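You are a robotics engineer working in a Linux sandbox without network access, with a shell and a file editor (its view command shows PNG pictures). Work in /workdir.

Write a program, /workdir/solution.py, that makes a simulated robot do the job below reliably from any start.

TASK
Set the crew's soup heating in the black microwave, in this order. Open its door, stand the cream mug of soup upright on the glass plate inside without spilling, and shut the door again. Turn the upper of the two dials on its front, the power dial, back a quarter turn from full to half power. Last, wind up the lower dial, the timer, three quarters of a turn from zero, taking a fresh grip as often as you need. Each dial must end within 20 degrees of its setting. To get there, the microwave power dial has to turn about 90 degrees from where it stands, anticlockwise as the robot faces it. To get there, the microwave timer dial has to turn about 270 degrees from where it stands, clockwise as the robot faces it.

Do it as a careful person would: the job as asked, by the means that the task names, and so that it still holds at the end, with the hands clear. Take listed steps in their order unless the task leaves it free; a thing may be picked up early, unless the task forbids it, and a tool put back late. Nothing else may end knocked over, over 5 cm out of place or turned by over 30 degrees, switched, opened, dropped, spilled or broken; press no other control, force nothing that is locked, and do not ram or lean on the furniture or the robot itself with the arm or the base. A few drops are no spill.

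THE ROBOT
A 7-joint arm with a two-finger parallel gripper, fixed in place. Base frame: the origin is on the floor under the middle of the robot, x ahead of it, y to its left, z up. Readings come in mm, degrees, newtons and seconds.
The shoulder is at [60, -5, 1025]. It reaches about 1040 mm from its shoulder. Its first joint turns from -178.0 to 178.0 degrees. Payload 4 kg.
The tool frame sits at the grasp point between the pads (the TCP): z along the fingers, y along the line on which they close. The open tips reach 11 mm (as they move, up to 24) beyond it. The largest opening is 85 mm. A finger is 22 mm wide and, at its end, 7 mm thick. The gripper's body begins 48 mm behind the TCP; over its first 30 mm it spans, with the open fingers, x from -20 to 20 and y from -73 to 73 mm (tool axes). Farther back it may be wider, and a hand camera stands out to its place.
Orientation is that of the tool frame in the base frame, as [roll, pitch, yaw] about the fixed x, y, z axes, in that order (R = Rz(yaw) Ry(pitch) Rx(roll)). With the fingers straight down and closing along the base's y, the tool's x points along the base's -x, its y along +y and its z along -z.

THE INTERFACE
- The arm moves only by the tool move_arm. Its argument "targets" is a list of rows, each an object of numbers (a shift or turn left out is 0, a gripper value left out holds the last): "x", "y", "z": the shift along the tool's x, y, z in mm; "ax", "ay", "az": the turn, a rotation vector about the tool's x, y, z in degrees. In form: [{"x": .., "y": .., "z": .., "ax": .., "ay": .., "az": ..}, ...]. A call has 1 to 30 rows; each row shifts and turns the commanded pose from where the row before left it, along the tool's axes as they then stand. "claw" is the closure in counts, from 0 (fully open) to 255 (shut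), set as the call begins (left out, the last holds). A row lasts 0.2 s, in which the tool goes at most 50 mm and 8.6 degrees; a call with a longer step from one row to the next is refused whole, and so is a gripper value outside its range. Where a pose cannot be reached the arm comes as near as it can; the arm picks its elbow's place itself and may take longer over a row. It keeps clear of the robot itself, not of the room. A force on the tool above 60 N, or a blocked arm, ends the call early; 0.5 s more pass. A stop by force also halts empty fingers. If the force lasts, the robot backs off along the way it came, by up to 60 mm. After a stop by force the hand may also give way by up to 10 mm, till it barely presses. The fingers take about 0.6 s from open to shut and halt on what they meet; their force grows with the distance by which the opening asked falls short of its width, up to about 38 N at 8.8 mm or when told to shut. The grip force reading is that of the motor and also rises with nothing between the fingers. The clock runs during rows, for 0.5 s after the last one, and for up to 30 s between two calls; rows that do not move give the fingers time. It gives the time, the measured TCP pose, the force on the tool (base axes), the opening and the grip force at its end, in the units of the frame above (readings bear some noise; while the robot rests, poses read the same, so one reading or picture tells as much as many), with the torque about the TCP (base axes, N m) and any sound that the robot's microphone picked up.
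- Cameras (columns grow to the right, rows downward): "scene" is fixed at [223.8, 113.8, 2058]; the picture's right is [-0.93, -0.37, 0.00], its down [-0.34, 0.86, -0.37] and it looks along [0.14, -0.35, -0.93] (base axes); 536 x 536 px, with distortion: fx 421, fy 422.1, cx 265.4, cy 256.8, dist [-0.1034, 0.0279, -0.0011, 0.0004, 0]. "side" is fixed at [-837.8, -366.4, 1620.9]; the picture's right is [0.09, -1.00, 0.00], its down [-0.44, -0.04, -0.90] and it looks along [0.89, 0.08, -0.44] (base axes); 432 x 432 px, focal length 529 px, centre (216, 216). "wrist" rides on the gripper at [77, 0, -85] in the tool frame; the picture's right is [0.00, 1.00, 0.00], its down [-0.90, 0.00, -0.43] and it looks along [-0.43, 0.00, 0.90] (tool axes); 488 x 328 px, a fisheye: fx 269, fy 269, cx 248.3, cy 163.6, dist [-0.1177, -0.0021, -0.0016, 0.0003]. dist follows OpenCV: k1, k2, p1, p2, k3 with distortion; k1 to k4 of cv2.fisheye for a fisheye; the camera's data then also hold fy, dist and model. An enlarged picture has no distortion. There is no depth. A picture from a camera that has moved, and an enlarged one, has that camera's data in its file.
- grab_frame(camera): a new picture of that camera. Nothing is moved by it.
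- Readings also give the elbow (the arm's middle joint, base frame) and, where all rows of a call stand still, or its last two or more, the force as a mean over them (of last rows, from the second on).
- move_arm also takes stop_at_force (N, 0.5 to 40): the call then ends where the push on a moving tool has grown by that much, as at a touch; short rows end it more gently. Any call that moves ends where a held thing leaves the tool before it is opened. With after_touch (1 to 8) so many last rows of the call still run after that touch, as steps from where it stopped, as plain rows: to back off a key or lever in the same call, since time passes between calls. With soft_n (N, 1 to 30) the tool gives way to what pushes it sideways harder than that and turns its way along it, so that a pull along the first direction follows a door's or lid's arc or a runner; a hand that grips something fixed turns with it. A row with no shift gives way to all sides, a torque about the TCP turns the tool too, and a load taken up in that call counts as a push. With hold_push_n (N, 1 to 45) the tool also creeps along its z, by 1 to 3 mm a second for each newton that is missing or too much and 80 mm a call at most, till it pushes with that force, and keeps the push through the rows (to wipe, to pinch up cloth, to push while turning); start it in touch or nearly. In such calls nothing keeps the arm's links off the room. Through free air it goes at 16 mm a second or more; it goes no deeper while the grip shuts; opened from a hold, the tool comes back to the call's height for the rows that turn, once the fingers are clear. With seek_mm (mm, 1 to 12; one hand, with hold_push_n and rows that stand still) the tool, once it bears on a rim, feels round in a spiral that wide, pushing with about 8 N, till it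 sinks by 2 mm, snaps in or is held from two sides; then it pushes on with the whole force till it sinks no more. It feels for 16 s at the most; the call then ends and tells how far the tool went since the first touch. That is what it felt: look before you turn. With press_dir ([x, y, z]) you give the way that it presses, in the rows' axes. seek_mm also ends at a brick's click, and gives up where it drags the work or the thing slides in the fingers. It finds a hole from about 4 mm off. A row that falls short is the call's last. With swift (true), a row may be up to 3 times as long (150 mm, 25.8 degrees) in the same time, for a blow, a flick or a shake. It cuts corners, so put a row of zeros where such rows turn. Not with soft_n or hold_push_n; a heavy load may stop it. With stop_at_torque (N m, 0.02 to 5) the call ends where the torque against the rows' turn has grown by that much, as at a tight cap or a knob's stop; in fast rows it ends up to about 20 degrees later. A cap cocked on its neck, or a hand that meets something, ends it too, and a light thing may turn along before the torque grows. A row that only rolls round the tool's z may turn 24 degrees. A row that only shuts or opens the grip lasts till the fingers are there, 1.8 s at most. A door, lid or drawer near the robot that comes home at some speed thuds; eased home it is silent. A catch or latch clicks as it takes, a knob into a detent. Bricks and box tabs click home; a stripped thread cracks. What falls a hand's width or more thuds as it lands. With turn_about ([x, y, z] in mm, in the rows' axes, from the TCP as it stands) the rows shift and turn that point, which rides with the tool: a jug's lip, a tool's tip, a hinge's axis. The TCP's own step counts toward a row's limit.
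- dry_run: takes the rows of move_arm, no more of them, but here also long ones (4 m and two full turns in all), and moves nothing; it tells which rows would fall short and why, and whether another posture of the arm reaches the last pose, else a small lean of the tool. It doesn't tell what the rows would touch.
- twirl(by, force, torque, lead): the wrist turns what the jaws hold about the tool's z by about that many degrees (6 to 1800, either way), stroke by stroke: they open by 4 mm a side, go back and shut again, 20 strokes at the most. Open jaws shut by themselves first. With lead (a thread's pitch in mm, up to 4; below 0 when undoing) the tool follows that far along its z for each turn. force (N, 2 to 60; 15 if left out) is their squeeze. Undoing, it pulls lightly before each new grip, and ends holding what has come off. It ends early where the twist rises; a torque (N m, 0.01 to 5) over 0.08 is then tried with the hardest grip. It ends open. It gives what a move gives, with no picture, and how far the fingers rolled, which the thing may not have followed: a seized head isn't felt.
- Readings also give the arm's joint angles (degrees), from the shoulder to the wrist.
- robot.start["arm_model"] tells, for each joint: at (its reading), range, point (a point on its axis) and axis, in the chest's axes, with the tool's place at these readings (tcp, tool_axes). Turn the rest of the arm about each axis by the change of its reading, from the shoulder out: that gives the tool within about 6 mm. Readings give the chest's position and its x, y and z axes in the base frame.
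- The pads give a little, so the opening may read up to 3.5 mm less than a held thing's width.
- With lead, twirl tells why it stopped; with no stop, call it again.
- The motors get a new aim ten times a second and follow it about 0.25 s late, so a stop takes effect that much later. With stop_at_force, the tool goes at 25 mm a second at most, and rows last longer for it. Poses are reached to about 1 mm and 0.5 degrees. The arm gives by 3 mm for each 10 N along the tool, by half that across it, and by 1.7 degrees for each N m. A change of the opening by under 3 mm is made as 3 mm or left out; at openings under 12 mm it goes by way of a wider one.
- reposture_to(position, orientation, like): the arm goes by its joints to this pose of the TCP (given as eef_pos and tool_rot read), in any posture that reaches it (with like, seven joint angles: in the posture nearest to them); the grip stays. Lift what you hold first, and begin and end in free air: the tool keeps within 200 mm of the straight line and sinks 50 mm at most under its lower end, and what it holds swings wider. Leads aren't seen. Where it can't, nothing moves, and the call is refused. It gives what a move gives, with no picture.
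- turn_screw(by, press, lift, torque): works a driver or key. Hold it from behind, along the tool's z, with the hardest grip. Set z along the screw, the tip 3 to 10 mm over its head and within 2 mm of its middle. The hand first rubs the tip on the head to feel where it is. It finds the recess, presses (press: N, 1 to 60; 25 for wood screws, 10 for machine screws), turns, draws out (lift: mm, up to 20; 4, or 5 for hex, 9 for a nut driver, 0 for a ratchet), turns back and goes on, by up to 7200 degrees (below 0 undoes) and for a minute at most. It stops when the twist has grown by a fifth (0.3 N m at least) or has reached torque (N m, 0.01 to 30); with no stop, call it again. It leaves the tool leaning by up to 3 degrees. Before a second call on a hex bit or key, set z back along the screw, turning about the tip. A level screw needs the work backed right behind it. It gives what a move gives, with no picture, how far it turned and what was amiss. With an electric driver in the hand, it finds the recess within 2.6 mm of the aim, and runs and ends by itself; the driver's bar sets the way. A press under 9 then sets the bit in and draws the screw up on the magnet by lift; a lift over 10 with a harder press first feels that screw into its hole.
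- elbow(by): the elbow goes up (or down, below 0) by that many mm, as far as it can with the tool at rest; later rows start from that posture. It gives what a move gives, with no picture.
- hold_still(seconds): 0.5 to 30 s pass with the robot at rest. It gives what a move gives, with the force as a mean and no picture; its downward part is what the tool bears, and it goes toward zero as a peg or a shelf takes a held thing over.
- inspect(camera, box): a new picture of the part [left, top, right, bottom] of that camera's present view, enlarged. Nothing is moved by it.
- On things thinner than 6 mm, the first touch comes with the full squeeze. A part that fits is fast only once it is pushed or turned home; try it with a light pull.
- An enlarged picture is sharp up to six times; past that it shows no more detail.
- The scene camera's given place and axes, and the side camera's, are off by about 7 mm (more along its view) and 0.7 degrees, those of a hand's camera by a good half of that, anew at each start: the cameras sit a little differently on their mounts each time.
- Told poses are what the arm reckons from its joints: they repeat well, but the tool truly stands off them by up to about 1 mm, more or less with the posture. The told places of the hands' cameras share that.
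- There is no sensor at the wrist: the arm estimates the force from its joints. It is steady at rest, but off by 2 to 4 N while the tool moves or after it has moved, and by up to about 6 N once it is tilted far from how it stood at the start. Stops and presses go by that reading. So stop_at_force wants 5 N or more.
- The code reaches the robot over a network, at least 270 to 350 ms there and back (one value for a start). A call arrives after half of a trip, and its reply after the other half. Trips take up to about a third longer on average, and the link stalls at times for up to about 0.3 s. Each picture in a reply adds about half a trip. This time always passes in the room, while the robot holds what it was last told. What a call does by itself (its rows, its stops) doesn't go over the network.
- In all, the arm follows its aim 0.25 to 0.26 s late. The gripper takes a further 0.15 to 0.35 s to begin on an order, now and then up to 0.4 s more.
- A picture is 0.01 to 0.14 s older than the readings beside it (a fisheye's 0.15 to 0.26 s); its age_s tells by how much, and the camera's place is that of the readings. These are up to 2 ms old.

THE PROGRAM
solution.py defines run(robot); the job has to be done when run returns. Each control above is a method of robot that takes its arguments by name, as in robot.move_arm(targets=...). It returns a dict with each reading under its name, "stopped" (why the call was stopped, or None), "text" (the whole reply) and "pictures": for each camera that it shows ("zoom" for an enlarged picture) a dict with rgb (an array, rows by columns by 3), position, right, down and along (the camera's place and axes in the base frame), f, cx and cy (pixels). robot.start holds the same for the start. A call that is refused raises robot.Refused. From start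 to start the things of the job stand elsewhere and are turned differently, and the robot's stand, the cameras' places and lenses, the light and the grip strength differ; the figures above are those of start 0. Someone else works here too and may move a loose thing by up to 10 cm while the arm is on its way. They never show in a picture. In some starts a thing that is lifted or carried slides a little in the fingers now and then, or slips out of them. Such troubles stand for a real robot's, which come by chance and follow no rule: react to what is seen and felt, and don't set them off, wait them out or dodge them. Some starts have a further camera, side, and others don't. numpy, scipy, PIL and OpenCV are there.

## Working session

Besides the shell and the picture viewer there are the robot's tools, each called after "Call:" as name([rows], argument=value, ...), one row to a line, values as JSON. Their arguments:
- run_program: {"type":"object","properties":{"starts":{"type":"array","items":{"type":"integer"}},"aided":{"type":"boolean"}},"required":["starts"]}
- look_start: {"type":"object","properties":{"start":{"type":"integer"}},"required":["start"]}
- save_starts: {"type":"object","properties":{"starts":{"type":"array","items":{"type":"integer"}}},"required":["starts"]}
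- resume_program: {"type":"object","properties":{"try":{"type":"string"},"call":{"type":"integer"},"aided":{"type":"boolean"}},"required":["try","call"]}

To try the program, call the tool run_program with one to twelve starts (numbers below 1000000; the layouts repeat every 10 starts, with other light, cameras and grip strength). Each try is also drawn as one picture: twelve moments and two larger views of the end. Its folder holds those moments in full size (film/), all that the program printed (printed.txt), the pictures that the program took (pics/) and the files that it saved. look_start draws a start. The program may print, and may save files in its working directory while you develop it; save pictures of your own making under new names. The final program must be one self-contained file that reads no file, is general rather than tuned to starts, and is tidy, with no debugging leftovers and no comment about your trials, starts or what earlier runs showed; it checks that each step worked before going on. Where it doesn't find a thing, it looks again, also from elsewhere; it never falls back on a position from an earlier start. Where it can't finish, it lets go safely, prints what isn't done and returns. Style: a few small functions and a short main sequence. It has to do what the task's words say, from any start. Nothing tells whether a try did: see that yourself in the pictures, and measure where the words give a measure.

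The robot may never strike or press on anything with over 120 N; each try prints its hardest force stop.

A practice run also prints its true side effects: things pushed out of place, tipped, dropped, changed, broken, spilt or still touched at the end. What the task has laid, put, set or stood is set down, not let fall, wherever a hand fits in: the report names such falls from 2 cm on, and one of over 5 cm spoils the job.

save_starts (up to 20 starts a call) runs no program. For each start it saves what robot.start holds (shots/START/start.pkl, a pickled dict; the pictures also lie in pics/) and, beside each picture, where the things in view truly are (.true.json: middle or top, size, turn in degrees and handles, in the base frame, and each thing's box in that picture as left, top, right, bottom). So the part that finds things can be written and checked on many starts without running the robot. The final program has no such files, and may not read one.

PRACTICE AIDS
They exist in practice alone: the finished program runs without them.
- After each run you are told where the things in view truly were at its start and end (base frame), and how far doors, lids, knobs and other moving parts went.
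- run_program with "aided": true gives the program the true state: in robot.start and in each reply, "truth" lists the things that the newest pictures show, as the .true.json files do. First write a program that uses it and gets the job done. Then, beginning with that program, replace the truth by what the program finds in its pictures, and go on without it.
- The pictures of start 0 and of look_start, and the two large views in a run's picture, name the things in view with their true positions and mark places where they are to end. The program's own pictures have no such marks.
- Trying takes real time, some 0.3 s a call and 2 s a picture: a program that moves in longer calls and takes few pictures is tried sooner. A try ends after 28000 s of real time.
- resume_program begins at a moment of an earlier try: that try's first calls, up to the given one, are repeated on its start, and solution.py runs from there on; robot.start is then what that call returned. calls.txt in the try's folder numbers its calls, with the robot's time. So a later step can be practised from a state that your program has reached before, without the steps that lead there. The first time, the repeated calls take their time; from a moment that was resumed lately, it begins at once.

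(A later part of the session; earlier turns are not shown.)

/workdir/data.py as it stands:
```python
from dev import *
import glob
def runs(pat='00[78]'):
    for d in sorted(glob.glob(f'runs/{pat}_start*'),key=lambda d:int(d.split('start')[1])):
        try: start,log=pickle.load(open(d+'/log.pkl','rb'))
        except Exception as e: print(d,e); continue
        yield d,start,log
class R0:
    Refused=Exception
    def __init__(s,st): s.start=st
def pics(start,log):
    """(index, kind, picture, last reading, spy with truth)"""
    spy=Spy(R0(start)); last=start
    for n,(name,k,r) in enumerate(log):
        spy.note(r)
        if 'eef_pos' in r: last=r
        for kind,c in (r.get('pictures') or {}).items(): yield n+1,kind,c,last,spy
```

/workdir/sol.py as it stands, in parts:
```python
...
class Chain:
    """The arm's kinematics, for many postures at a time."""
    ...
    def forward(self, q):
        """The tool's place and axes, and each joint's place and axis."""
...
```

Call:
run_program(starts=[40,41,42,43,44,45,46,47,48,49])

```text
start 40: the program ran to its end; ended at 254 s after 120 calls; force stops 0; side effects: none; picture: runs/012_start40/film.png
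truly, at the start (base frame, mm): microwave door middle [364.0, -510.0, 1001.0], turned to 0.0 degrees (shut 0.0, open 100.0); crew mug middle [794.0, 20.0, 907.0], turned 37.0 degrees; microwave plate top [474.0, -634.0, 912.0], turned -135.0 degrees; microwave power dial middle [182.0, -653.0, 1054.0], turned to 180.0 degrees (shut 0.0, open 180.0); microwave timer dial middle [182.0, -653.0, 957.0], turned to 0.0 degrees (shut 0.0, open 300.0); lunch box lid middle [582.0, -270.0, 927.0], turned to -0.0 degrees (shut 0.0, open 105.0); lunch box middle [580.0, -269.0, 881.0], turned 53.0 degrees; crew towel middle [438.0, -665.0, 1133.0], its own corners [[452.0, -765.0, 1131.0], [456.0, -761.0, 1133.0], [453.0, -758.0, 1134.0], [448.0, -759.0, 1136.0]], 27% lying open
truly, at the end (base frame, mm): microwave door middle [364.0, -510.0, 1001.0], turned to -0.0 degrees (shut 0.0, open 100.0); crew mug middle [468.0, -639.0, 959.0], turned -169.0 degrees; microwave plate top [474.0, -634.0, 912.0], turned 81.0 degrees; microwave power dial middle [182.0, -653.0, 1054.0], turned to 89.2 degrees (shut 0.0, open 180.0); microwave timer dial middle [182.0, -653.0, 957.0], turned to 270.0 degrees (shut 0.0, open 300.0); glue dish middle [-71.0, -806.0, 873.0], turned 45.0 degrees; microwave turntable middle [474.0, -634.0, 908.0], turned to 935.5 degrees (shut 0.0, open 90.0); crew towel middle [438.0, -665.0, 1133.0], its own corners [[452.0, -765.0, 1131.0], [456.0, -761.0, 1133.0], [453.0, -758.0, 1134.0], [448.0, -759.0, 1136.0]], 27% lying open; air compressor drain valve middle [-99.0, -940.0, 945.0], turned to 0.0 degrees (shut 0.0, open 80.0)
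truly, parts that move: microwave door turns from 0 (shut) to 100 (open) degrees: 0 at the start, 0 to 78.2 on the way, -0 at the end; microwave power dial turns from 0 (shut) to 180 (open) degrees: 180 at the start, 89.2 to 180 on the way, 89.2 at the end; microwave timer dial turns from 0 (shut) to 300 (open) degrees: 0 at the start, 0 to 270.4 on the way, 270 at the end; lunch box lid turns from 0 (shut) to 105 (open) degrees: -0 at the start, -0 to -0 on the way, -0 at the end; air clamp air valve turns from 0 (shut) to 50 (open) degrees: -0 at the start, -0 to -0 on the way, -0 at the end; microwave turntable turns from 0 (shut) to 90 (open) degrees: 0 at the start, 0 to 935.5 on the way, 935.5 at the end; kettle switch turns from 0 (shut) to 14 (open) degrees: 0 at the start, 0 to 0 on the way, 0 at the end; kettle lid turns from 0 (shut) to 82 (open) degrees: -0 at the start, -0 to -0 on the way, -0 at the end
REFUSED reposture_to [  55. -471.  956.] [   4. -105.   99.  110.   -0.   38.  106.] it found no way there; nothing moved
The soup is heating.

start 41: the program ran to its end; ended at 265 s after 120 calls; force stops 0; side effects: none; picture: runs/012_start41/film.png
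truly, at the start (base frame, mm): microwave door middle [363.0, -511.0, 1001.0], turned to 0.0 degrees (shut 0.0, open 100.0); crew mug middle [824.0, 61.0, 907.0], turned 43.0 degrees; microwave power dial middle [182.0, -653.0, 1054.0], turned to 180.0 degrees (shut 0.0, open 180.0); microwave timer dial middle [182.0, -653.0, 957.0], turned to 0.0 degrees (shut 0.0, open 300.0); lunch box lid middle [582.0, -270.0, 927.0], turned to -0.0 degrees (shut 0.0, open 105.0); lunch box middle [580.0, -269.0, 881.0], turned 53.0 degrees; crew towel middle [438.0, -665.0, 1133.0], its own corners [[452.0, -765.0, 1131.0], [456.0, -761.0, 1133.0], [453.0, -758.0, 1134.0], [448.0, -759.0, 1136.0]], 27% lying open; microwave turntable middle [474.0, -634.0, 908.0], turned to 0.0 degrees (shut 0.0, open 90.0)
truly, at the end (base frame, mm): microwave door middle [363.0, -511.0, 1001.0], turned to 0.0 degrees (shut 0.0, open 100.0); crew mug middle [474.0, -641.0, 959.0], turned -129.0 degrees; microwave power dial middle [182.0, -653.0, 1054.0], turned to 90.3 degrees (shut 0.0, open 180.0); microwave timer dial middle [182.0, -653.0, 957.0], turned to 269.3 degrees (shut 0.0, open 300.0); glue dish middle [-71.0, -806.0, 873.0], turned 45.0 degrees; microwave turntable middle [474.0, -634.0, 908.0], turned to 973.8 degrees (shut 0.0, open 90.0); crew towel middle [438.0, -665.0, 1133.0], its own corners [[452.0, -765.0, 1131.0], [456.0, -761.0, 1133.0], [453.0, -758.0, 1134.0], [448.0, -759.0, 1136.0]], 27% lying open; air compressor drain valve middle [-99.0, -940.0, 945.0], turned to 0.0 degrees (shut 0.0, open 80.0)
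truly, parts that move: microwave door turns from 0 (shut) to 100 (open) degrees: 0 at the start, 0 to 77.8 on the way, 0 at the end; microwave power dial turns from 0 (shut) to 180 (open) degrees: 180 at the start, 89.1 to 180 on the way, 90.3 at the end; microwave timer dial turns from 0 (shut) to 300 (open) degrees: 0 at the start, 0 to 269.8 on the way, 269.3 at the end; lunch box lid turns from 0 (shut) to 105 (open) degrees: -0 at the start, -0 to -0 on the way, -0 at the end; microwave turntable turns from 0 (shut) to 90 (open) degrees: 0 at the start, 0 to 973.8 on the way, 973.8 at the end; air clamp air valve turns from 0 (shut) to 50 (open) degrees: -0 at the start, -0 to -0 on the way, -0 at the end; kettle switch turns from 0 (shut) to 14 (open) degrees: 0 at the start, 0 to 0 on the way, 0 at the end; kettle lid turns from 0 (shut) to 82 (open) degrees: -0 at the start, -0 to -0 on the way, -0 at the end
The soup is heating.

start 42: the program ran to its end; ended at 286 s after 128 calls; force stops 0; side effects: none; picture: runs/012_start42/film.png
truly, at the start (base frame, mm): microwave door middle [568.0, -404.0, 1001.0], turned to 0.0 degrees (shut 0.0, open 100.0); crew mug middle [798.0, 191.0, 907.0], turned -9.0 degrees; microwave power dial middle [541.0, -633.0, 1054.0], turned to 180.0 degrees (shut 0.0, open 180.0); microwave timer dial middle [541.0, -633.0, 957.0], turned to 0.0 degrees (shut 0.0, open 300.0); lunch box lid middle [553.0, -79.0, 927.0], turned to -0.0 degrees (shut 0.0, open 105.0); lunch box middle [550.0, -80.0, 881.0], turned 98.0 degrees
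truly, at the end (base frame, mm): microwave door middle [568.0, -404.0, 1001.0], turned to -0.0 degrees (shut 0.0, open 100.0); crew mug middle [732.0, -415.0, 959.0], turned -134.0 degrees; microwave power dial middle [541.0, -633.0, 1054.0], turned to 89.9 degrees (shut 0.0, open 180.0); microwave timer dial middle [541.0, -633.0, 957.0], turned to 270.0 degrees (shut 0.0, open 300.0); glue dish middle [470.0, -920.0, 873.0], turned 90.0 degrees; microwave turntable middle [734.0, -412.0, 908.0], turned to 940.6 degrees (shut 0.0, open 90.0); crew towel middle [730.0, -460.0, 1133.0], its own corners [[810.0, -521.0, 1131.0], [811.0, -515.0, 1133.0], [807.0, -515.0, 1134.0], [804.0, -519.0, 1136.0]], 27% lying open; air compressor drain valve middle [545.0, -1035.0, 945.0], turned to 0.0 degrees (shut 0.0, open 80.0)
truly, parts that move: microwave door turns from 0 (shut) to 100 (open) degrees: 0 at the start, 0 to 78.4 on the way, -0 at the end; microwave power dial turns from 0 (shut) to 180 (open) degrees: 180 at the start, 89.9 to 180 on the way, 89.9 at the end; microwave timer dial turns from 0 (shut) to 300 (open) degrees: 0 at the start, 0 to 270.4 on the way, 270 at the end; lunch box lid turns from 0 (shut) to 105 (open) degrees: -0 at the start, -0 to -0 on the way, -0 at the end; microwave turntable turns from 0 (shut) to 90 (open) degrees: 0 at the start, 0 to 940.6 on the way, 940.6 at the end; air clamp air valve turns from 0 (shut) to 50 (open) degrees: -0 at the start, -0 to -0 on the way, -0 at the end; air compressor drain valve turns from 0 (shut) to 80 (open) degrees: 0 at the start, 0 to 0 on the way, 0 at the end; kettle switch turns from 0 (shut) to 14 (open) degrees: 0 at the start, 0 to 0 on the way, 0 at the end
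REFUSED reposture_to [ 324. -515.  956.] [-132.   98.  -78.   92.  -20.   39.  120.] it found no way there; nothing moved
REFUSED reposture_to [ 324. -515.  956.] [-132.  108.  -90.   92.    5.   37.  100.] it found no way there; nothing moved
REFUSED reposture_to [ 326. -510.  965.] [-128.   85.  -63.   92.  -43.   48.  140.] it found no way there; nothing moved
REFUSED reposture_to [ 321. -591.  977.] [-117.   70.  -40.   93.   96.  -60.   -7.] it found no way there; nothing moved
The soup is heating.

start 43: the program ran to its end; ended at 253 s after 121 calls; force stops 0; side effects: none; picture: runs/012_start43/film.png
truly, at the start (base frame, mm): microwave door middle [363.0, -511.0, 1001.0], turned to 0.0 degrees (shut 0.0, open 100.0); crew mug middle [696.0, -93.0, 907.0], turned 3.0 degrees; microwave power dial middle [182.0, -653.0, 1054.0], turned to 180.0 degrees (shut 0.0, open 180.0); microwave timer dial middle [182.0, -653.0, 957.0], turned to 0.0 degrees (shut 0.0, open 300.0); lunch box lid middle [582.0, -270.0, 927.0], turned to -0.0 degrees (shut 0.0, open 105.0)
truly, at the end (base frame, mm): microwave door middle [363.0, -511.0, 1001.0], turned to 0.0 degrees (shut 0.0, open 100.0); crew mug middle [469.0, -637.0, 959.0], turned 177.0 degrees; microwave power dial middle [182.0, -653.0, 1054.0], turned to 89.4 degrees (shut 0.0, open 180.0); microwave timer dial middle [182.0, -653.0, 957.0], turned to 269.4 degrees (shut 0.0, open 300.0); glue dish middle [-71.0, -806.0, 873.0], turned 45.0 degrees; crew towel middle [438.0, -665.0, 1133.0], its own corners [[452.0, -765.0, 1131.0], [456.0, -761.0, 1133.0], [453.0, -758.0, 1134.0], [448.0, -759.0, 1136.0]], 27% lying open; air compressor drain valve middle [-99.0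, -940.0, 945.0], turned to 0.0 degrees (shut 0.0, open 80.0)
truly, parts that move: microwave door turns from 0 (shut) to 100 (open) degrees: 0 at the start, 0 to 78.1 on the way, 0 at the end; microwave power dial turns from 0 (shut) to 180 (open) degrees: 180 at the start, 89.4 to 180 on the way, 89.4 at the end; microwave timer dial turns from 0 (shut) to 300 (open) degrees: 0 at the start, 0 to 269.7 on the way, 269.4 at the end; lunch box lid turns from 0 (shut) to 105 (open) degrees: -0 at the start, -0 to -0 on the way, -0 at the end; air clamp air valve turns from 0 (shut) to 50 (open) degrees: -0 at the start, -0 to -0 on the way, -0 at the end; microwave turntable turns from 0 (shut) to 90 (open) degrees: 0 at the start, 0 to 929.6 on the way, 929.6 at the end; kettle switch turns from 0 (shut) to 14 (open) degrees: 0 at the start, 0 to 0 on the way, 0 at the end; kettle lid turns from 0 (shut) to 82 (open) degrees: -0 at the start, -0 to -0 on the way, -0 at the end
REFUSED reposture_to [  58. -477.  956.] [   5. -105.   99.  109.   -1.   38.  106.] it found no way there; nothing moved
The soup is heating.

start 44: the program ran to its end; ended at 349 s after 155 calls; force stops 0; side effects: none; picture: runs/012_start44/film.png
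truly, at the start (base frame, mm): microwave door middle [364.0, -510.0, 1001.0], turned to 0.0 degrees (shut 0.0, open 100.0); crew mug middle [841.0, -163.0, 907.0], turned 146.0 degrees; microwave power dial middle [182.0, -653.0, 1054.0], turned to 180.0 degrees (shut 0.0, open 180.0); microwave timer dial middle [182.0, -653.0, 957.0], turned to 0.0 degrees (shut 0.0, open 300.0)
truly, at the end (base frame, mm): microwave door middle [364.0, -510.0, 1001.0], turned to 0.0 degrees (shut 0.0, open 100.0); crew mug middle [476.0, -648.0, 959.0], turned -132.0 degrees; microwave power dial middle [182.0, -653.0, 1054.0], turned to 89.2 degrees (shut 0.0, open 180.0); microwave timer dial middle [182.0, -653.0, 957.0], turned to 268.9 degrees (shut 0.0, open 300.0); glue dish middle [-71.0, -806.0, 873.0], turned 45.0 degrees; crew towel middle [438.0, -665.0, 1133.0], its own corners [[452.0, -765.0, 1131.0], [456.0, -761.0, 1133.0], [453.0, -758.0, 1134.0], [448.0, -759.0, 1136.0]], 27% lying open; air compressor drain valve middle [-99.0, -940.0, 945.0], turned to 0.0 degrees (shut 0.0, open 80.0)
truly, parts that move: microwave door turns from 0 (shut) to 100 (open) degrees: 0 at the start, 0 to 77.8 on the way, 0 at the end; microwave power dial turns from 0 (shut) to 180 (open) degrees: 180 at the start, 89.1 to 180 on the way, 89.2 at the end; microwave timer dial turns from 0 (shut) to 300 (open) degrees: 0 at the start, 0 to 269.3 on the way, 268.9 at the end; air clamp air valve turns from 0 (shut) to 50 (open) degrees: -0 at the start, -0 to -0 on the way, -0 at the end; microwave turntable turns from 0 (shut) to 90 (open) degrees: 0 at the start, 0 to 932.6 on the way, 932.6 at the end; air clamp ram slides from 0 (shut) to 40 (open) mm: -0 at the start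, -0 to -0 on the way, -0 at the end; air compressor drain valve turns from 0 (shut) to 80 (open) degrees: 0 at the start, 0 to 0 on the way, 0 at the end; lunch box lid turns from 0 (shut) to 105 (open) degrees: -0 at the start, -0 to -0 on the way, -0 at the end
REFUSED reposture_to [  53. -482.  956.] [   7. -102.  101.  106.   -6.   42.  110.] it found no way there; nothing moved
REFUSED reposture_to [  53. -482.  956.] [ 11. -86. 119. 106. -36.  51. 137.] it found no way there; nothing moved
REFUSED reposture_to [  53. -482.  956.] [-126.   63.    5.  104.   99. -105.  -13.] it found no way there; nothing moved
REFUSED reposture_to [  53. -482.  956.] [-141.   65.  -18.  104.  108.  -86.  -17.] it found no way there; nothing moved
REFUSED reposture_to [  87. -431.  956.] [-126.   62.    7.  130.   91. -104.   13.] it found no way there; nothing moved
The soup is heating.

start 45: the program ran to its end; ended at 259 s after 123 calls; force stops 0; side effects: none; picture: runs/012_start45/film.png
truly, at the start (base frame, mm): microwave door middle [568.0, -354.0, 1001.0], turned to 0.0 degrees (shut 0.0, open 100.0); crew mug middle [580.0, 179.0, 907.0], turned 90.0 degrees; microwave plate top [734.0, -362.0, 912.0], turned -90.0 degrees; microwave power dial middle [541.0, -583.0, 1054.0], turned to 180.0 degrees (shut 0.0, open 180.0); microwave timer dial middle [541.0, -583.0, 957.0], turned to 0.0 degrees (shut 0.0, open 300.0); lunch box lid middle [553.0, -29.0, 927.0], turned to -0.0 degrees (shut 0.0, open 105.0); crew towel middle [730.0, -410.0, 1133.0], its own corners [[810.0, -471.0, 1131.0], [811.0, -465.0, 1133.0], [807.0, -465.0, 1134.0], [804.0, -469.0, 1136.0]], 27% lying open; lunch box middle [550.0, -30.0, 881.0], turned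 98.0 degrees; microwave turntable middle [734.0, -362.0, 908.0], turned to 0.0 degrees (shut 0.0, open 90.0)
truly, at the end (base frame, mm): microwave door middle [568.0, -354.0, 1001.0], turned to 0.0 degrees (shut 0.0, open 100.0); crew mug middle [741.0, -363.0, 959.0], turned -38.0 degrees; microwave plate top [734.0, -362.0, 912.0], turned -140.0 degrees; microwave power dial middle [541.0, -583.0, 1054.0], turned to 89.0 degrees (shut 0.0, open 180.0); microwave timer dial middle [541.0, -583.0, 957.0], turned to 269.5 degrees (shut 0.0, open 300.0); glue dish middle [470.0, -870.0, 873.0], turned 90.0 degrees; microwave turntable middle [734.0, -362.0, 908.0], turned to 1029.9 degrees (shut 0.0, open 90.0); crew towel middle [730.0, -410.0, 1133.0], its own corners [[810.0, -471.0, 1131.0], [811.0, -465.0, 1133.0], [807.0, -465.0, 1134.0], [804.0, -469.0, 1136.0]], 27% lying open; air compressor drain valve middle [545.0, -985.0, 945.0], turned to 0.0 degrees (shut 0.0, open 80.0)
truly, parts that move: microwave door turns from 0 (shut) to 100 (open) degrees: 0 at the start, 0 to 77.8 on the way, 0 at the end; microwave power dial turns from 0 (shut) to 180 (open) degrees: 180 at the start, 89 to 180 on the way, 89 at the end; microwave timer dial turns from 0 (shut) to 300 (open) degrees: 0 at the start, 0 to 269.9 on the way, 269.5 at the end; lunch box lid turns from 0 (shut) to 105 (open) degrees: -0 at the start, -0 to -0 on the way, -0 at the end; microwave turntable turns from 0 (shut) to 90 (open) degrees: 0 at the start, 0 to 1029.9 on the way, 1029.9 at the end; kettle switch turns from 0 (shut) to 14 (open) degrees: 0 at the start, 0 to 0 on the way, 0 at the end; kettle lid turns from 0 (shut) to 82 (open) degrees: -0 at the start, -0 to -0 on the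 way, -0 at the end; radio tuning knob turns from 0 (shut) to 270 (open) degrees: 0 at the start, 0 to 0 on the way, 0 at the end
REFUSED reposture_to [ 319. -482.  956.] [  43. -102.   98.   96.   -7.   42.  109.] it found no way there; nothing moved
The soup is heating.

start 46: the program ran to its end; ended at 286 s after 130 calls; force stops 0; side effects: none; picture: runs/012_start46/film.png
truly, at the start (base frame, mm): microwave door middle [568.0, -404.0, 1001.0], turned to 0.0 degrees (shut 0.0, open 100.0); crew mug middle [582.0, 192.0, 907.0], turned 176.0 degrees; microwave power dial middle [541.0, -633.0, 1054.0], turned to 180.0 degrees (shut 0.0, open 180.0); microwave timer dial middle [541.0, -633.0, 957.0], turned to 0.0 degrees (shut 0.0, open 300.0)
truly, at the end (base frame, mm): microwave door middle [568.0, -404.0, 1001.0], turned to -0.0 degrees (shut 0.0, open 100.0); crew mug middle [744.0, -426.0, 959.0], turned -89.0 degrees; microwave power dial middle [541.0, -633.0, 1054.0], turned to 89.5 degrees (shut 0.0, open 180.0); microwave timer dial middle [541.0, -633.0, 957.0], turned to 269.2 degrees (shut 0.0, open 300.0); glue dish middle [470.0, -920.0, 873.0], turned 90.0 degrees; microwave turntable middle [734.0, -412.0, 908.0], turned to 934.5 degrees (shut 0.0, open 90.0); crew towel middle [730.0, -460.0, 1133.0], its own corners [[810.0, -521.0, 1131.0], [811.0, -515.0, 1133.0], [807.0, -515.0, 1134.0], [804.0, -519.0, 1136.0]], 27% lying open; air compressor drain valve middle [545.0, -1035.0, 945.0], turned to 0.0 degrees (shut 0.0, open 80.0)
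truly, parts that move: microwave door turns from 0 (shut) to 100 (open) degrees: 0 at the start, 0 to 77.8 on the way, -0 at the end; microwave power dial turns from 0 (shut) to 180 (open) degrees: 180 at the start, 89.5 to 180 on the way, 89.5 at the end; microwave timer dial turns from 0 (shut) to 300 (open) degrees: 0 at the start, 0 to 269.5 on the way, 269.2 at the end; microwave turntable turns from 0 (shut) to 90 (open) degrees: 0 at the start, -0.1 to 934.5 on the way, 934.5 at the end; air compressor drain valve turns from 0 (shut) to 80 (open) degrees: 0 at the start, 0 to 0 on the way, 0 at the end; lunch box lid turns from 0 (shut) to 105 (open) degrees: -0 at the start, -0 to -0 on the way, -0 at the end; kettle switch turns from 0 (shut) to 14 (open) degrees: 0 at the start, 0 to 0 on the way, 0 at the end; kettle lid turns from 0 (shut) to 82 (open) degrees: -0 at the start, -0 to -0 on the way, -0 at the end
REFUSED reposture_to [ 321. -510.  955.] [-132.   96.  -75.   94.  -26.   39.  125.] it found no way there; nothing moved
REFUSED reposture_to [ 321. -510.  955.] [-133.  108.  -90.   94.    6.   36.   99.] it found no way there; nothing moved
REFUSED reposture_to [ 322. -508.  959.] [-129.   86.  -63.   94.  -45.   47.  141.] it found no way there; nothing moved
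REFUSED reposture_to [ 321. -550.  965.] [-117.   70.  -36.   94.  101.  -66.  -14.] it found no way there; nothing moved
The soup is heating.

start 47: the program ran to its end; ended at 75 s after 26 calls; force stops 0; side effects: none; picture: runs/012_start47/film.png
truly, at the start (base frame, mm): microwave door middle [363.0, -511.0, 1001.0], turned to 0.0 degrees (shut 0.0, open 100.0); crew mug middle [784.0, -140.0, 907.0], turned -43.0 degrees; microwave power dial middle [182.0, -653.0, 1054.0], turned to 180.0 degrees (shut 0.0, open 180.0); microwave timer dial middle [182.0, -653.0, 957.0], turned to 0.0 degrees (shut 0.0, open 300.0); lunch box lid middle [582.0, -270.0, 927.0], turned to -0.0 degrees (shut 0.0, open 105.0); lunch box middle [580.0, -269.0, 881.0], turned 53.0 degrees; crew towel middle [438.0, -665.0, 1133.0], its own corners [[452.0, -765.0, 1131.0], [456.0, -761.0, 1133.0], [453.0, -758.0, 1134.0], [448.0, -759.0, 1136.0]], 27% lying open
truly, at the end (base frame, mm): microwave door middle [363.0, -511.0, 1001.0], turned to 0.0 degrees (shut 0.0, open 100.0); crew mug middle [784.0, -140.0, 907.0], turned -43.0 degrees; microwave power dial middle [182.0, -653.0, 1054.0], turned to 180.0 degrees (shut 0.0, open 180.0); microwave timer dial middle [182.0, -653.0, 957.0], turned to 0.0 degrees (shut 0.0, open 300.0); glue dish middle [-71.0, -806.0, 873.0], turned 45.0 degrees; microwave turntable middle [474.0, -634.0, 908.0], turned to 0.0 degrees (shut 0.0, open 90.0)
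truly, parts that move: microwave door turns from 0 (shut) to 100 (open) degrees: 0 at the start, 0 to 0 on the way, 0 at the end; microwave power dial turns from 0 (shut) to 180 (open) degrees: 180 at the start, 180 to 180 on the way, 180 at the end; microwave timer dial turns from 0 (shut) to 300 (open) degrees: 0 at the start, 0 to 0 on the way, 0 at the end; lunch box lid turns from 0 (shut) to 105 (open) degrees: -0 at the start, -0 to -0 on the way, -0 at the end; microwave turntable turns from 0 (shut) to 90 (open) degrees: 0 at the start, 0 to 0 on the way, 0 at the end; air clamp air valve turns from 0 (shut) to 50 (open) degrees: -0 at the start, -0 to -0 on the way, -0 at the end; air compressor drain valve turns from 0 (shut) to 80 (open) degrees: 0 at the start, 0 to 0 on the way, 0 at the end
REFUSED reposture_to [  50. -468.  958.] [-150.   67.  -28.  107.  112.  -77.  -17.] it found no way there; nothing moved
REFUSED reposture_to [  50. -468.  958.] [-133.   62.   -3.  108.  102.  -98.  -11.] it found no way there; nothing moved
REFUSED reposture_to [  50. -468.  958.] [   3. -109.   95.  110.    9.   39.   97.] it found no way there; nothing moved
REFUSED reposture_to [  50. -468.  958.] [  4. -99. 105. 110. -14.  40. 118.] it found no way there; nothing moved
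REFUSED reposture_to [  50. -468.  958.] [  8. -87. 118. 110. -36.  47. 139.] it found no way there; nothing moved
REFUSED reposture_to [  87. -418.  958.] [  -6. -108.  107.  135.  -26.    8.  140.] it found no way there; nothing moved
Stopped, as the arm finds no clear way. Not done: open the door, stand the mug on the plate, shut the door, set half power, wind up the timer.

start 48: the program ran to its end; ended at 277 s after 126 calls; force stops 0; side effects: none; picture: runs/012_start48/film.png
truly, at the start (base frame, mm): microwave door middle [618.0, -354.0, 1001.0], turned to 0.0 degrees (shut 0.0, open 100.0); crew mug middle [634.0, 177.0, 907.0], turned 91.0 degrees; microwave power dial middle [591.0, -583.0, 1054.0], turned to 180.0 degrees (shut 0.0, open 180.0); microwave timer dial middle [591.0, -583.0, 957.0], turned to 0.0 degrees (shut 0.0, open 300.0)
truly, at the end (base frame, mm): microwave door middle [618.0, -354.0, 1001.0], turned to -0.0 degrees (shut 0.0, open 100.0); crew mug middle [784.0, -370.0, 959.0], turned -118.0 degrees; microwave power dial middle [591.0, -583.0, 1054.0], turned to 89.8 degrees (shut 0.0, open 180.0); microwave timer dial middle [591.0, -583.0, 957.0], turned to 269.4 degrees (shut 0.0, open 300.0); glue dish middle [520.0, -870.0, 873.0], turned 90.0 degrees; crew towel middle [780.0, -410.0, 1133.0], its own corners [[860.0, -471.0, 1131.0], [861.0, -465.0, 1133.0], [857.0, -465.0, 1134.0], [854.0, -469.0, 1136.0]], 27% lying open; air compressor drain valve middle [595.0, -985.0, 945.0], turned to 0.0 degrees (shut 0.0, open 80.0)
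truly, parts that move: microwave door turns from 0 (shut) to 100 (open) degrees: 0 at the start, 0 to 77.9 on the way, -0 at the end; microwave power dial turns from 0 (shut) to 180 (open) degrees: 180 at the start, 89.8 to 180 on the way, 89.8 at the end; microwave timer dial turns from 0 (shut) to 300 (open) degrees: 0 at the start, 0 to 269.9 on the way, 269.4 at the end; air compressor drain valve turns from 0 (shut) to 80 (open) degrees: 0 at the start, 0 to 0 on the way, 0 at the end; microwave turntable turns from 0 (shut) to 90 (open) degrees: 0 at the start, 0 to 941.5 on the way, 941.5 at the end; air compressor regulator turns from 0 (shut) to 270 (open) degrees: 135 at the start, 135 to 135 on the way, 135 at the end; lunch box lid turns from 0 (shut) to 105 (open) degrees: -0 at the start, -0 to -0 on the way, -0 at the end; kettle switch turns from 0 (shut) to 14 (open) degrees: 0 at the start, 0 to 0 on the way, 0 at the end
REFUSED reposture_to [ 373. -482.  955.] [-127.   98.  -77.   94.  -21.   37.  122.] it found no way there; nothing moved
REFUSED reposture_to [ 373. -482.  955.] [-127.  107.  -89.   94.    4.   35.  101.] it found no way there; nothing moved
REFUSED reposture_to [ 373. -482.  955.] [-123.   88.  -64.   94.  -45.   46.  140.] it found no way there; nothing moved
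REFUSED reposture_to [ 376. -522.  966.] [-112.   71.  -39.   94.  102.  -63.  -15.] it found no way there; nothing moved
The soup is heating.

start 49: the program ran to its end; ended at 319 s after 145 calls; force stops 0; side effects: none; picture: runs/012_start49/film.png
truly, at the start (base frame, mm): microwave door middle [363.0, -511.0, 1001.0], turned to 0.0 degrees (shut 0.0, open 100.0); crew mug middle [807.0, 43.0, 907.0], turned -145.0 degrees; microwave power dial middle [182.0, -653.0, 1054.0], turned to 180.0 degrees (shut 0.0, open 180.0); microwave timer dial middle [182.0, -653.0, 957.0], turned to 0.0 degrees (shut 0.0, open 300.0); lunch box lid middle [582.0, -270.0, 927.0], turned to -0.0 degrees (shut 0.0, open 105.0); crew towel middle [438.0, -665.0, 1133.0], its own corners [[452.0, -765.0, 1131.0], [456.0, -761.0, 1133.0], [453.0, -758.0, 1134.0], [448.0, -759.0, 1136.0]], 27% lying open; lunch box middle [580.0, -269.0, 881.0], turned 53.0 degrees
truly, at the end (base frame, mm): microwave door middle [363.0, -511.0, 1001.0], turned to 0.0 degrees (shut 0.0, open 100.0); crew mug middle [471.0, -648.0, 959.0], turned -148.0 degrees; microwave power dial middle [182.0, -653.0, 1054.0], turned to 88.7 degrees (shut 0.0, open 180.0); microwave timer dial middle [182.0, -653.0, 957.0], turned to 269.4 degrees (shut 0.0, open 300.0); glue dish middle [-71.0, -806.0, 873.0], turned 45.0 degrees; crew towel middle [438.0, -665.0, 1133.0], its own corners [[452.0, -765.0, 1131.0], [456.0, -761.0, 1133.0], [453.0, -758.0, 1134.0], [448.0, -759.0, 1136.0]], 27% lying open; air compressor drain valve middle [-99.0, -940.0, 945.0], turned to 0.0 degrees (shut 0.0, open 80.0)
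truly, parts that move: microwave door turns from 0 (shut) to 100 (open) degrees: 0 at the start, 0 to 77.6 on the way, 0 at the end; microwave power dial turns from 0 (shut) to 180 (open) degrees: 180 at the start, 88.7 to 180 on the way, 88.7 at the end; microwave timer dial turns from 0 (shut) to 300 (open) degrees: 0 at the start, 0 to 269.7 on the way, 269.4 at the end; lunch box lid turns from 0 (shut) to 105 (open) degrees: -0 at the start, -0 to -0 on the way, -0 at the end; microwave turntable turns from 0 (shut) to 90 (open) degrees: 0 at the start, 0 to 920.4 on the way, 920.4 at the end; air clamp air valve turns from 0 (shut) to 50 (open) degrees: -0 at the start, -0 to -0 on the way, -0 at the end; air compressor drain valve turns from 0 (shut) to 80 (open) degrees: 0 at the start, 0 to 0 on the way, 0 at the end; air clamp ram slides from 0 (shut) to 40 (open) mm: -0 at the start, -0 to -0 on the way, -0 at the end
REFUSED reposture_to [  58. -475.  956.] [-144.   65.  -21.  107.  108.  -82.  -15.] it found no way there; nothing moved
The soup is heating.
```

```bash
cd /workdir; for s in 47 42 40 45; do echo "== $s"; sed -n '1,/find_oven/p' runs/012_start$s/out.txt | grep -v "fit_\|lack" | sed 's/ F \[.*//' | cut -c1-130; done
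```

```text
== 47
  2 move t2 {'targets': 1, 'claw': 0} [ 260.3 -271.8 1164.1] q [ -53    3    1   81    0   95 -126]
  3 repo t11 {} [ 198.4 -367.4 1059. ] q [-101   26   -4   89  -36   94   22]
  4 repo t18 {} [  -4.4 -477.6 1049.5] q [-141   45  -11   94  -64   92  139]
   >> find_words [array([ 0.7, 10.5]), array([ 1.1, 12.6]), array([-3.2, 15. ])]
  7 repo t34 {} [  47.7 -449.1 1109.9] q [-108   21   30  110  -72   93 -147]
   >> find_words [array([-0.1,  2.6]), array([0.4, 3. ]), array([-1. ,  4.4])]
   >> find_words [array([10.2, -3.2]), array([10.1, -4.8]), array([11.5, -3.6])]
 10 repo t40 {} [  43.5 -388.7 1039.9] q [-103   -3   15  125  -48   46 -145]
 11 repo t43 {} [  10.6 -378.9 1059.7] q [-116  -15   -7  133  -38   23 -142]
 12 repo t46 {} [  -5.4 -487.6 1108.6] q [-126   -4  -27  133    8  -14 -128]
 13 repo t48 {} [  64.2 -514.5 1133.6] q [-121   -1  -24  133   28  -25 -127]
 14 repo t52 {} [  44.7 -571.4 1061.5] q [-143   38  -31  118   77  -57  -63]
REFUSED reposture_to [  50. -468.  958.] [-150.   67.  -28.  107.  112.  -77.  -17.] it found no way there; nothing moved
REFUSED reposture_to [  50. -468.  958.] [-133.   62.   -3.  108.  102.  -98.  -11.] it found no way there; nothing moved
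 15 repo t58 {} [ -20.1 -555.7  919.4] q [-96  25  11 116  98 -16 -40]
 16 repo t61 {} [  54.9 -560.4 1097.5] q [-54   6  37 119  82   0 -22]
 17 repo t64 {} [ 103.  -500.9 1115.4] q [-13 -13  64 122  55  16   6]
 18 repo t66 {} [ 135.8 -469.  1061.6] q [  6 -21  76 124  51  23  12]
 19 repo t69 {} [  53.3 -474.3 1015.8] q [  5 -65  85 117  30  31  54]
REFUSED reposture_to [  50. -468.  958.] [   3. -109.   95.  110.    9.   39.   97.] it found no way there; nothing moved
REFUSED reposture_to [  50. -468.  958.] [  4. -99. 105. 110. -14.  40. 118.] it found no way there; nothing moved
 20 repo t74 {} [  68.7 -447.6  966.3] q [  8 -81 111 111 -21  44 120]
REFUSED reposture_to [  50. -468.  958.] [  8. -87. 118. 110. -36.  47. 139.] it found no way there; nothing moved
REFUSED reposture_to [  87. -418.  958.] [  -6. -108.  107.  135.  -26.    8.  140.] it found no way there; nothing moved
Stopped, as the arm finds no clear way. Not done: open the door, stand the mug on the plate, shut the door, set half power, wind u
== 42
  2 move t2 {'targets': 1, 'claw': 0} [ 276.5 -255.  1164.5] q [ -50    3    0   82    0   95 -130]
  3 repo t11 {} [ 347.3 -388.2 1011.8] q [-98  40 -32  82 -28  76  28]
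  4 repo t16 {} [ 266.8 -526.5 1049.7] q [-127   61  -53   82  -41   65  116]
   >> find_words [array([-7.4,  2.3]), array([-6.9, 11.5]), array([-18.6,  13.5])]
  7 repo t21 {} [ 332.5 -493.7 1102.4] q [-133   61  -89   96    6   35  143]
   >> find_words [array([-0.5,  0.3]), array([0.1, 0.5]), array([-0.8,  1.6])]
   >> find_words [array([-2.4, -4.3]), array([-0.8, -4.3]), array([-1.4, -4.2])]
REFUSED reposture_to [ 324. -515.  956.] [-132.   98.  -78.   92.  -20.   39.  120.] it found no way there; nothing moved
REFUSED reposture_to [ 324. -515.  956.] [-132.  108.  -90.   92.    5.   37.  100.] it found no way there; nothing moved
REFUSED reposture_to [ 326. -510.  965.] [-128.   85.  -63.   92.  -43.   48.  140.] it found no way there; nothing moved
 10 repo t29 {} [ 261.2 -710.8 1005.2] q [-125   66  -64   94   52  -12   68]
REFUSED reposture_to [ 321. -591.  977.] [-117.   70.  -40.   93.   96.  -60.   -7.] it found no way there; nothing moved
 11 repo t33 {} [ 318.3 -640.3  971. ] q [-110   65  -29   94   78  -62   11]
 12 repo t36 {} [ 324.1 -513.8  955.1] q [-102   66  -11   94   94  -89  -22]
   >> find_words [array([3.2, 1.4]), array([3.8, 2.3]), array([1.9, 3.9])]
   >> find_words [array([ 2. , -3.2]), array([ 3.5, -2.3]), array([ 1.8, -1.5])]
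   >> find_words [array([2.2, 3.7]), array([3. , 3.8]), array([1.8, 5.5])]
 15 repo t44 {} [ 313.9 -493.9 1110.9] q [ -90   24    4   99  105  -71 -142]
   >> find_words [array([3.9, 0.8]), array([4.3, 5.4]), array([-2.3,  7.2])]
   >> find_words [array([ 6. , -3.4]), array([7.5, 2.3]), array([0.4, 3.4])]
   >> find_words [array([3.5, 0.5]), array([4.2, 4.9]), array([-2.2,  6.8])]
   >> find_words [array([-0.5, -1.6]), array([-0.5,  2.3]), array([-6.2,  4.3])]
   >> find_oven (array([ 554.1, -232.9,  860.9]), np.float64(-0.1255248156619052), [0.17, 2.26, -9.34, 0.24, -0.22, -0.09])
== 40
  2 move t2 {'targets': 1, 'claw': 0} [ 397.  -231.5 1164.2] q [ -21   13   19   70   -4   97 -141]
  3 repo t8 {} [ 136.7 -321.1 1324. ] q [ -9 -35  42  82   8  81 -50]
  4 repo t14 {} [ -26.9 -448.9 1129.3] q [  1 -74  79  94   4  62  57]
  5 repo t16 {} [  -3.  -469.2 1049.6] q [  5 -88  83  97  11  57  76]
   >> find_words [array([-2.4,  6.1]), array([-3.3, 14. ]), array([-13.9,  16. ])]
  8 repo t20 {} [  53.6 -449.3 1105.2] q [  5 -78  64 111  38  48 114]
   >> find_words [array([-0.1,  1.7]), array([-1.1,  2.3]), array([-3.2,  3. ])]
   >> find_words [array([ 3.7, -2.5]), array([ 2.7, -3. ]), array([ 2.5, -3.3])]
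REFUSED reposture_to [  55. -471.  956.] [   4. -105.   99.  110.   -0.   38.  106.] it found no way there; nothing moved
 11 repo t25 {} [  64.  -456.2  994.5] q [  6 -93  99 110  -9  42 122]
 12 repo t27 {} [  54.  -470.7  955.8] q [  6 -95 110 110 -23  41 127]
   >> find_words [array([1.2, 4.9]), array([0.2, 6.1]), array([-1.7,  5.9])]
   >> find_words [array([5.3, 0.8]), array([4.4, 0.8]), array([ 3.8, -0.4])]
   >> find_words [array([1.3, 4.2]), array([0.1, 3.7]), array([-0.5,  3.7])]
 15 repo t33 {} [  46.  -457.4 1063.2] q [  5 -47 115 113 -44  50  61]
 16 repo t35 {} [  70.1 -459.6 1110.5] q [  4 -25 117 114 -55  55  34]
   >> find_words [array([0.9, 5.1]), array([-0.1,  4.6]), array([-0.4,  4.3])]
   >> find_words [array([3.8, 0.8]), array([ 2.8, -0.9]), array([ 3.6, -2.2])]
   >> find_words [array([0.7, 5.4]), array([-0.6,  3.1]), array([0.3, 3. ])]
   >> find_words [array([-3.9,  3.6]), array([-6.6,  2.8])]
   >> find_oven (array([ 474.6, -379.3,  859.6]), np.float64(-45.04490083365912), [-3.46, 1.68, 2.87, -0.03, -0.17, 0.39])
== 45
  2 move t2 {'targets': 1, 'claw': 0} [ 392.  -234.  1164.6] q [ -23   13   17   70   -4   97 -141]
  3 repo t10 {} [ 230.5 -350.  1332.7] q [ 14 -37  62  80  -6  74 -11]
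  4 repo t16 {} [ 278.4 -497.3 1049.7] q [ 43 -78  96  89  -6  54  91]
   >> find_words [array([-5.6,  4.8]), array([-6.8,  7.3]), array([-7.7,  1.9])]
  7 repo t20 {} [ 321.7 -464.6 1104.9] q [ 43 -71  77  99  26  44 128]
   >> find_words [array([0.1, 1.9]), array([-1.1,  1.6]), array([-1.4,  0.5])]
   >> find_words [array([ 2.7, -2.2]), array([ 1.4, -3.3]), array([ 1.9, -4.7])]
REFUSED reposture_to [ 319. -482.  956.] [  43. -102.   98.   96.   -7.   42.  109.] it found no way there; nothing moved
 10 repo t24 {} [ 320.1 -473.8  975.6] q [ 45 -92 105  97 -19  46 125]
 11 repo t26 {} [ 319.4 -482.2  956.2] q [ 45 -94 108  96 -24  45 124]
   >> find_words [array([1.7, 4.6]), array([0.6, 5.5]), array([-0.9,  4.2])]
   >> find_words [array([5.2, 0.6]), array([4. , 0.9]), array([ 3. , -0.7])]
   >> find_words [array([0.9, 6.1]), array([-0.4,  5.5]), array([-0.8,  4.5])]
 14 repo t32 {} [ 307.7 -470.5 1079.1] q [ 46 -44 121 101 -45  51  46]
 15 repo t34 {} [ 311.7 -463.2 1110.7] q [ 46 -32 124 102 -49  53  27]
   >> find_words [array([2.2, 4.3]), array([1. , 7.5]), array([-3.4,  6.2])]
   >> find_words [array([7.3, 0.6]), array([6.1, 3.5]), array([2. , 1.9])]
   >> find_words [array([1.7, 4.2]), array([0.4, 6.2]), array([-2.7,  5.2])]
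   >> find_words [array([-1.7,  0.4]), array([-3.2,  3. ]), array([-6.2,  1.7])]
   >> find_oven (array([ 552.6, -181.5,  861. ]), np.float64(0.04335825375073066), [-2.15, 0.2, -3.73, -0.04, -0.18, 0.43])
```

```bash
cd /workdir && export OMP_NUM_THREADS=1 && cat > t40.py <<'E'
from data import *
import re
rows=[]
for d,start,log in runs('012'):
    K=Chain(start); q0=np.array(start['joint angles']); reps=iter([(k,r) for n,k,r in log if n=='reposture_to'])
    for l in open(d+'/out.txt'):
        if l.startswith('REFUSED'):
            like=np.array(re.findall(r'-?\d+\.',l)[3:10],float); rows.append((0,d[-2:],q0,like,K))
        elif ' repo ' in l:
            k,r=next(reps); rows.append((1,d[-2:],q0,np.array(k['like']),K))
        m=re.search(r' q \[([^\]]*)\]',l)
        if m: q0=np.array(m.group(1).split(),float)
F=[]
for ok,s,a,b,K in rows:
    p,R,J,_=K.forward(np.linspace(a,b,11)); low=min(p[0,2],p[-1,2])
    F.append((ok,int(s),p[0,2],p[-1,2],J[0,5,2]-low,J[-1,5,2]-low,J[-1,6,2]-low,J[0,3,2]-low,J[-1,3,2]-low,np.degrees(np.arcsin(R[0,2,2])),np.degrees(np.arcsin(R[-1,2,2])),p[:,2].min()-low))
F=np.array(F); np.set_printoptions(precision=0)
print('ok s z0 z1 w0 w1 j7 e0 e1 up0 up1 sink')
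print(F[F[:,0]==0].astype(int)); A=F[F[:,0]==1]; print(len(A)); print(A[np.argsort(A[:,5])[:16]].astype(int)); print(A[np.argsort(A[:,8])[:5]].astype(int))
E
python t40.py
```

```text
ok s z0 z1 w0 w1 j7 e0 e1 up0 up1 sink
[[   0   40 1106  954  271  -43  -19  163  -32  -22    8    0]
 [   0   42 1101  958  260  -43  -19  275   13  -22    7    0]
 [   0   42 1101  955  264  -44  -20  279  -54  -22    8    0]
 [   0   42 1101  962  256  -33  -15  271  104  -22    6    0]
 [   0   42  999  983   88  -38  -17  217  189  -13    7    0]
 [   0   43 1106  954  268  -45  -20  163  -32  -22    8    0]
 [   0   44 1039  956  143  -44  -20  211  -12  -11    8    0]
 [   0   44 1039  955  144  -42  -19  212  104  -11    7    0]
 [   0   44  936  953   81  -26   -2  362  279  -15    8    0]
 [   0   44  936  953   81  -25   -2  362  268  -15    7  -13]
 [   0   44  936  956   81  -21    1  362  285  -15    7   -5]
 [   0   45 1104  958  265  -44  -20  209  -14  -22    8    0]
 [   0   46 1099  958  259  -43  -19  282   28  -22    8    0]
 [   0   46 1099  957  260  -43  -19  283  -56  -22    7    0]
 [   0   46 1099  962  255  -39  -18  278   97  -22    7    0]
 [   0   46 1000  969   96  -39  -18  238  203  -12    7    0]
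 [   0   47 1062  957  139  -43  -19  400  234   -6    8    0]
 [   0   47 1062  958  138  -45  -20  399  263   -6    8    0]
 [   0   47 1014  954  221  -43  -20  253  -60  -31    8    0]
 [   0   47 1014  959  216  -47  -21  248    5  -31    8    0]
 [   0   47  962  955   25  -41  -18  141   97   -3    7    0]
 [   0   47  962  953   27  -40  -18  143  -52   -3    7   -4]
 [   0   48 1101  950  268  -38  -17  283   21  -22    7    0]
 [   0   48 1101  956  262  -41  -18  277  -48  -22    7    0]
 [   0   48 1101  959  260  -46  -21  274   85  -22    8    0]
 [   0   48  996  970   94  -38  -17  230  195  -12    7    0]
 [   0   49  956  953  145  -39  -18  413  251  -27    7   -2]]
260
[[   1   40  998  956   18  -43  -19   52   39    4    8    0]
 [   1   45  973  956  -12  -43  -19   60   57    5    7    0]
 [   1   41 1000  956   32  -43  -19   45  -26    2    8    0]
 [   1   43  995  955   19  -43  -19   60   49    3    8    0]
 [   1   42  969  955   -5  -43  -19  249  243    3    8    0]
 [   1   46  962  954  -13  -43  -19  250  247    3    8    0]
 [   1   48  972  955   -7  -43  -19  249  244    4    8    0]
 [   1   44  955  956  -28  -42  -18   75   41    5    8    0]
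 [   1   49  954  956   -6  -41  -18  299  267    1    7    0]
 [   1   44  974  956  137  -29  -13  369   71  -22    5    0]
 [   1   45 1104  975  248  -27  -12  192   55  -22    5    0]
 [   1   46 1000  966   99  -23  -10  241  238  -12    4    0]
 [   1   42  999  971  100  -22  -10  230  229  -13    4    0]
 [   1   48  996  966   98  -21   -9  234  235  -12    3    0]
 [   1   40 1106  994  231  -20   -9  123   25  -22    3    0]
 [   1   43 1106  994  229  -19   -9  123   34  -22    3    0]]
[[   1   46 1383 1343  145   12    5   44 -122  -19   -2    0]
 [   1   44 1238 1295   23   89   72  -92  -90   -4   -6    0]
 [   1   43 1086 1049   96   42   19   68  -79  -11   -8    0]
 [   1   43 1317 1087  439   58   27  258  -75  -42  -11    0]
 [   1   40 1132 1049  154   42   19   97  -69  -13   -8    0]]/workdir/t40.py:16: RuntimeWarning: invalid value encountered in arcsin
  F.append((ok,int(s),p[0,2],p[-1,2],J[0,5,2]-low,J[-1,5,2]-low,J[-1,6,2]-low,J[0,3,2]-low,J[-1,3,2]-low,np.degrees(np.arcsin(R[0,2,2])),np.degrees(np.arcsin(R[-1,2,2])),p[:,2].min()-low))
```

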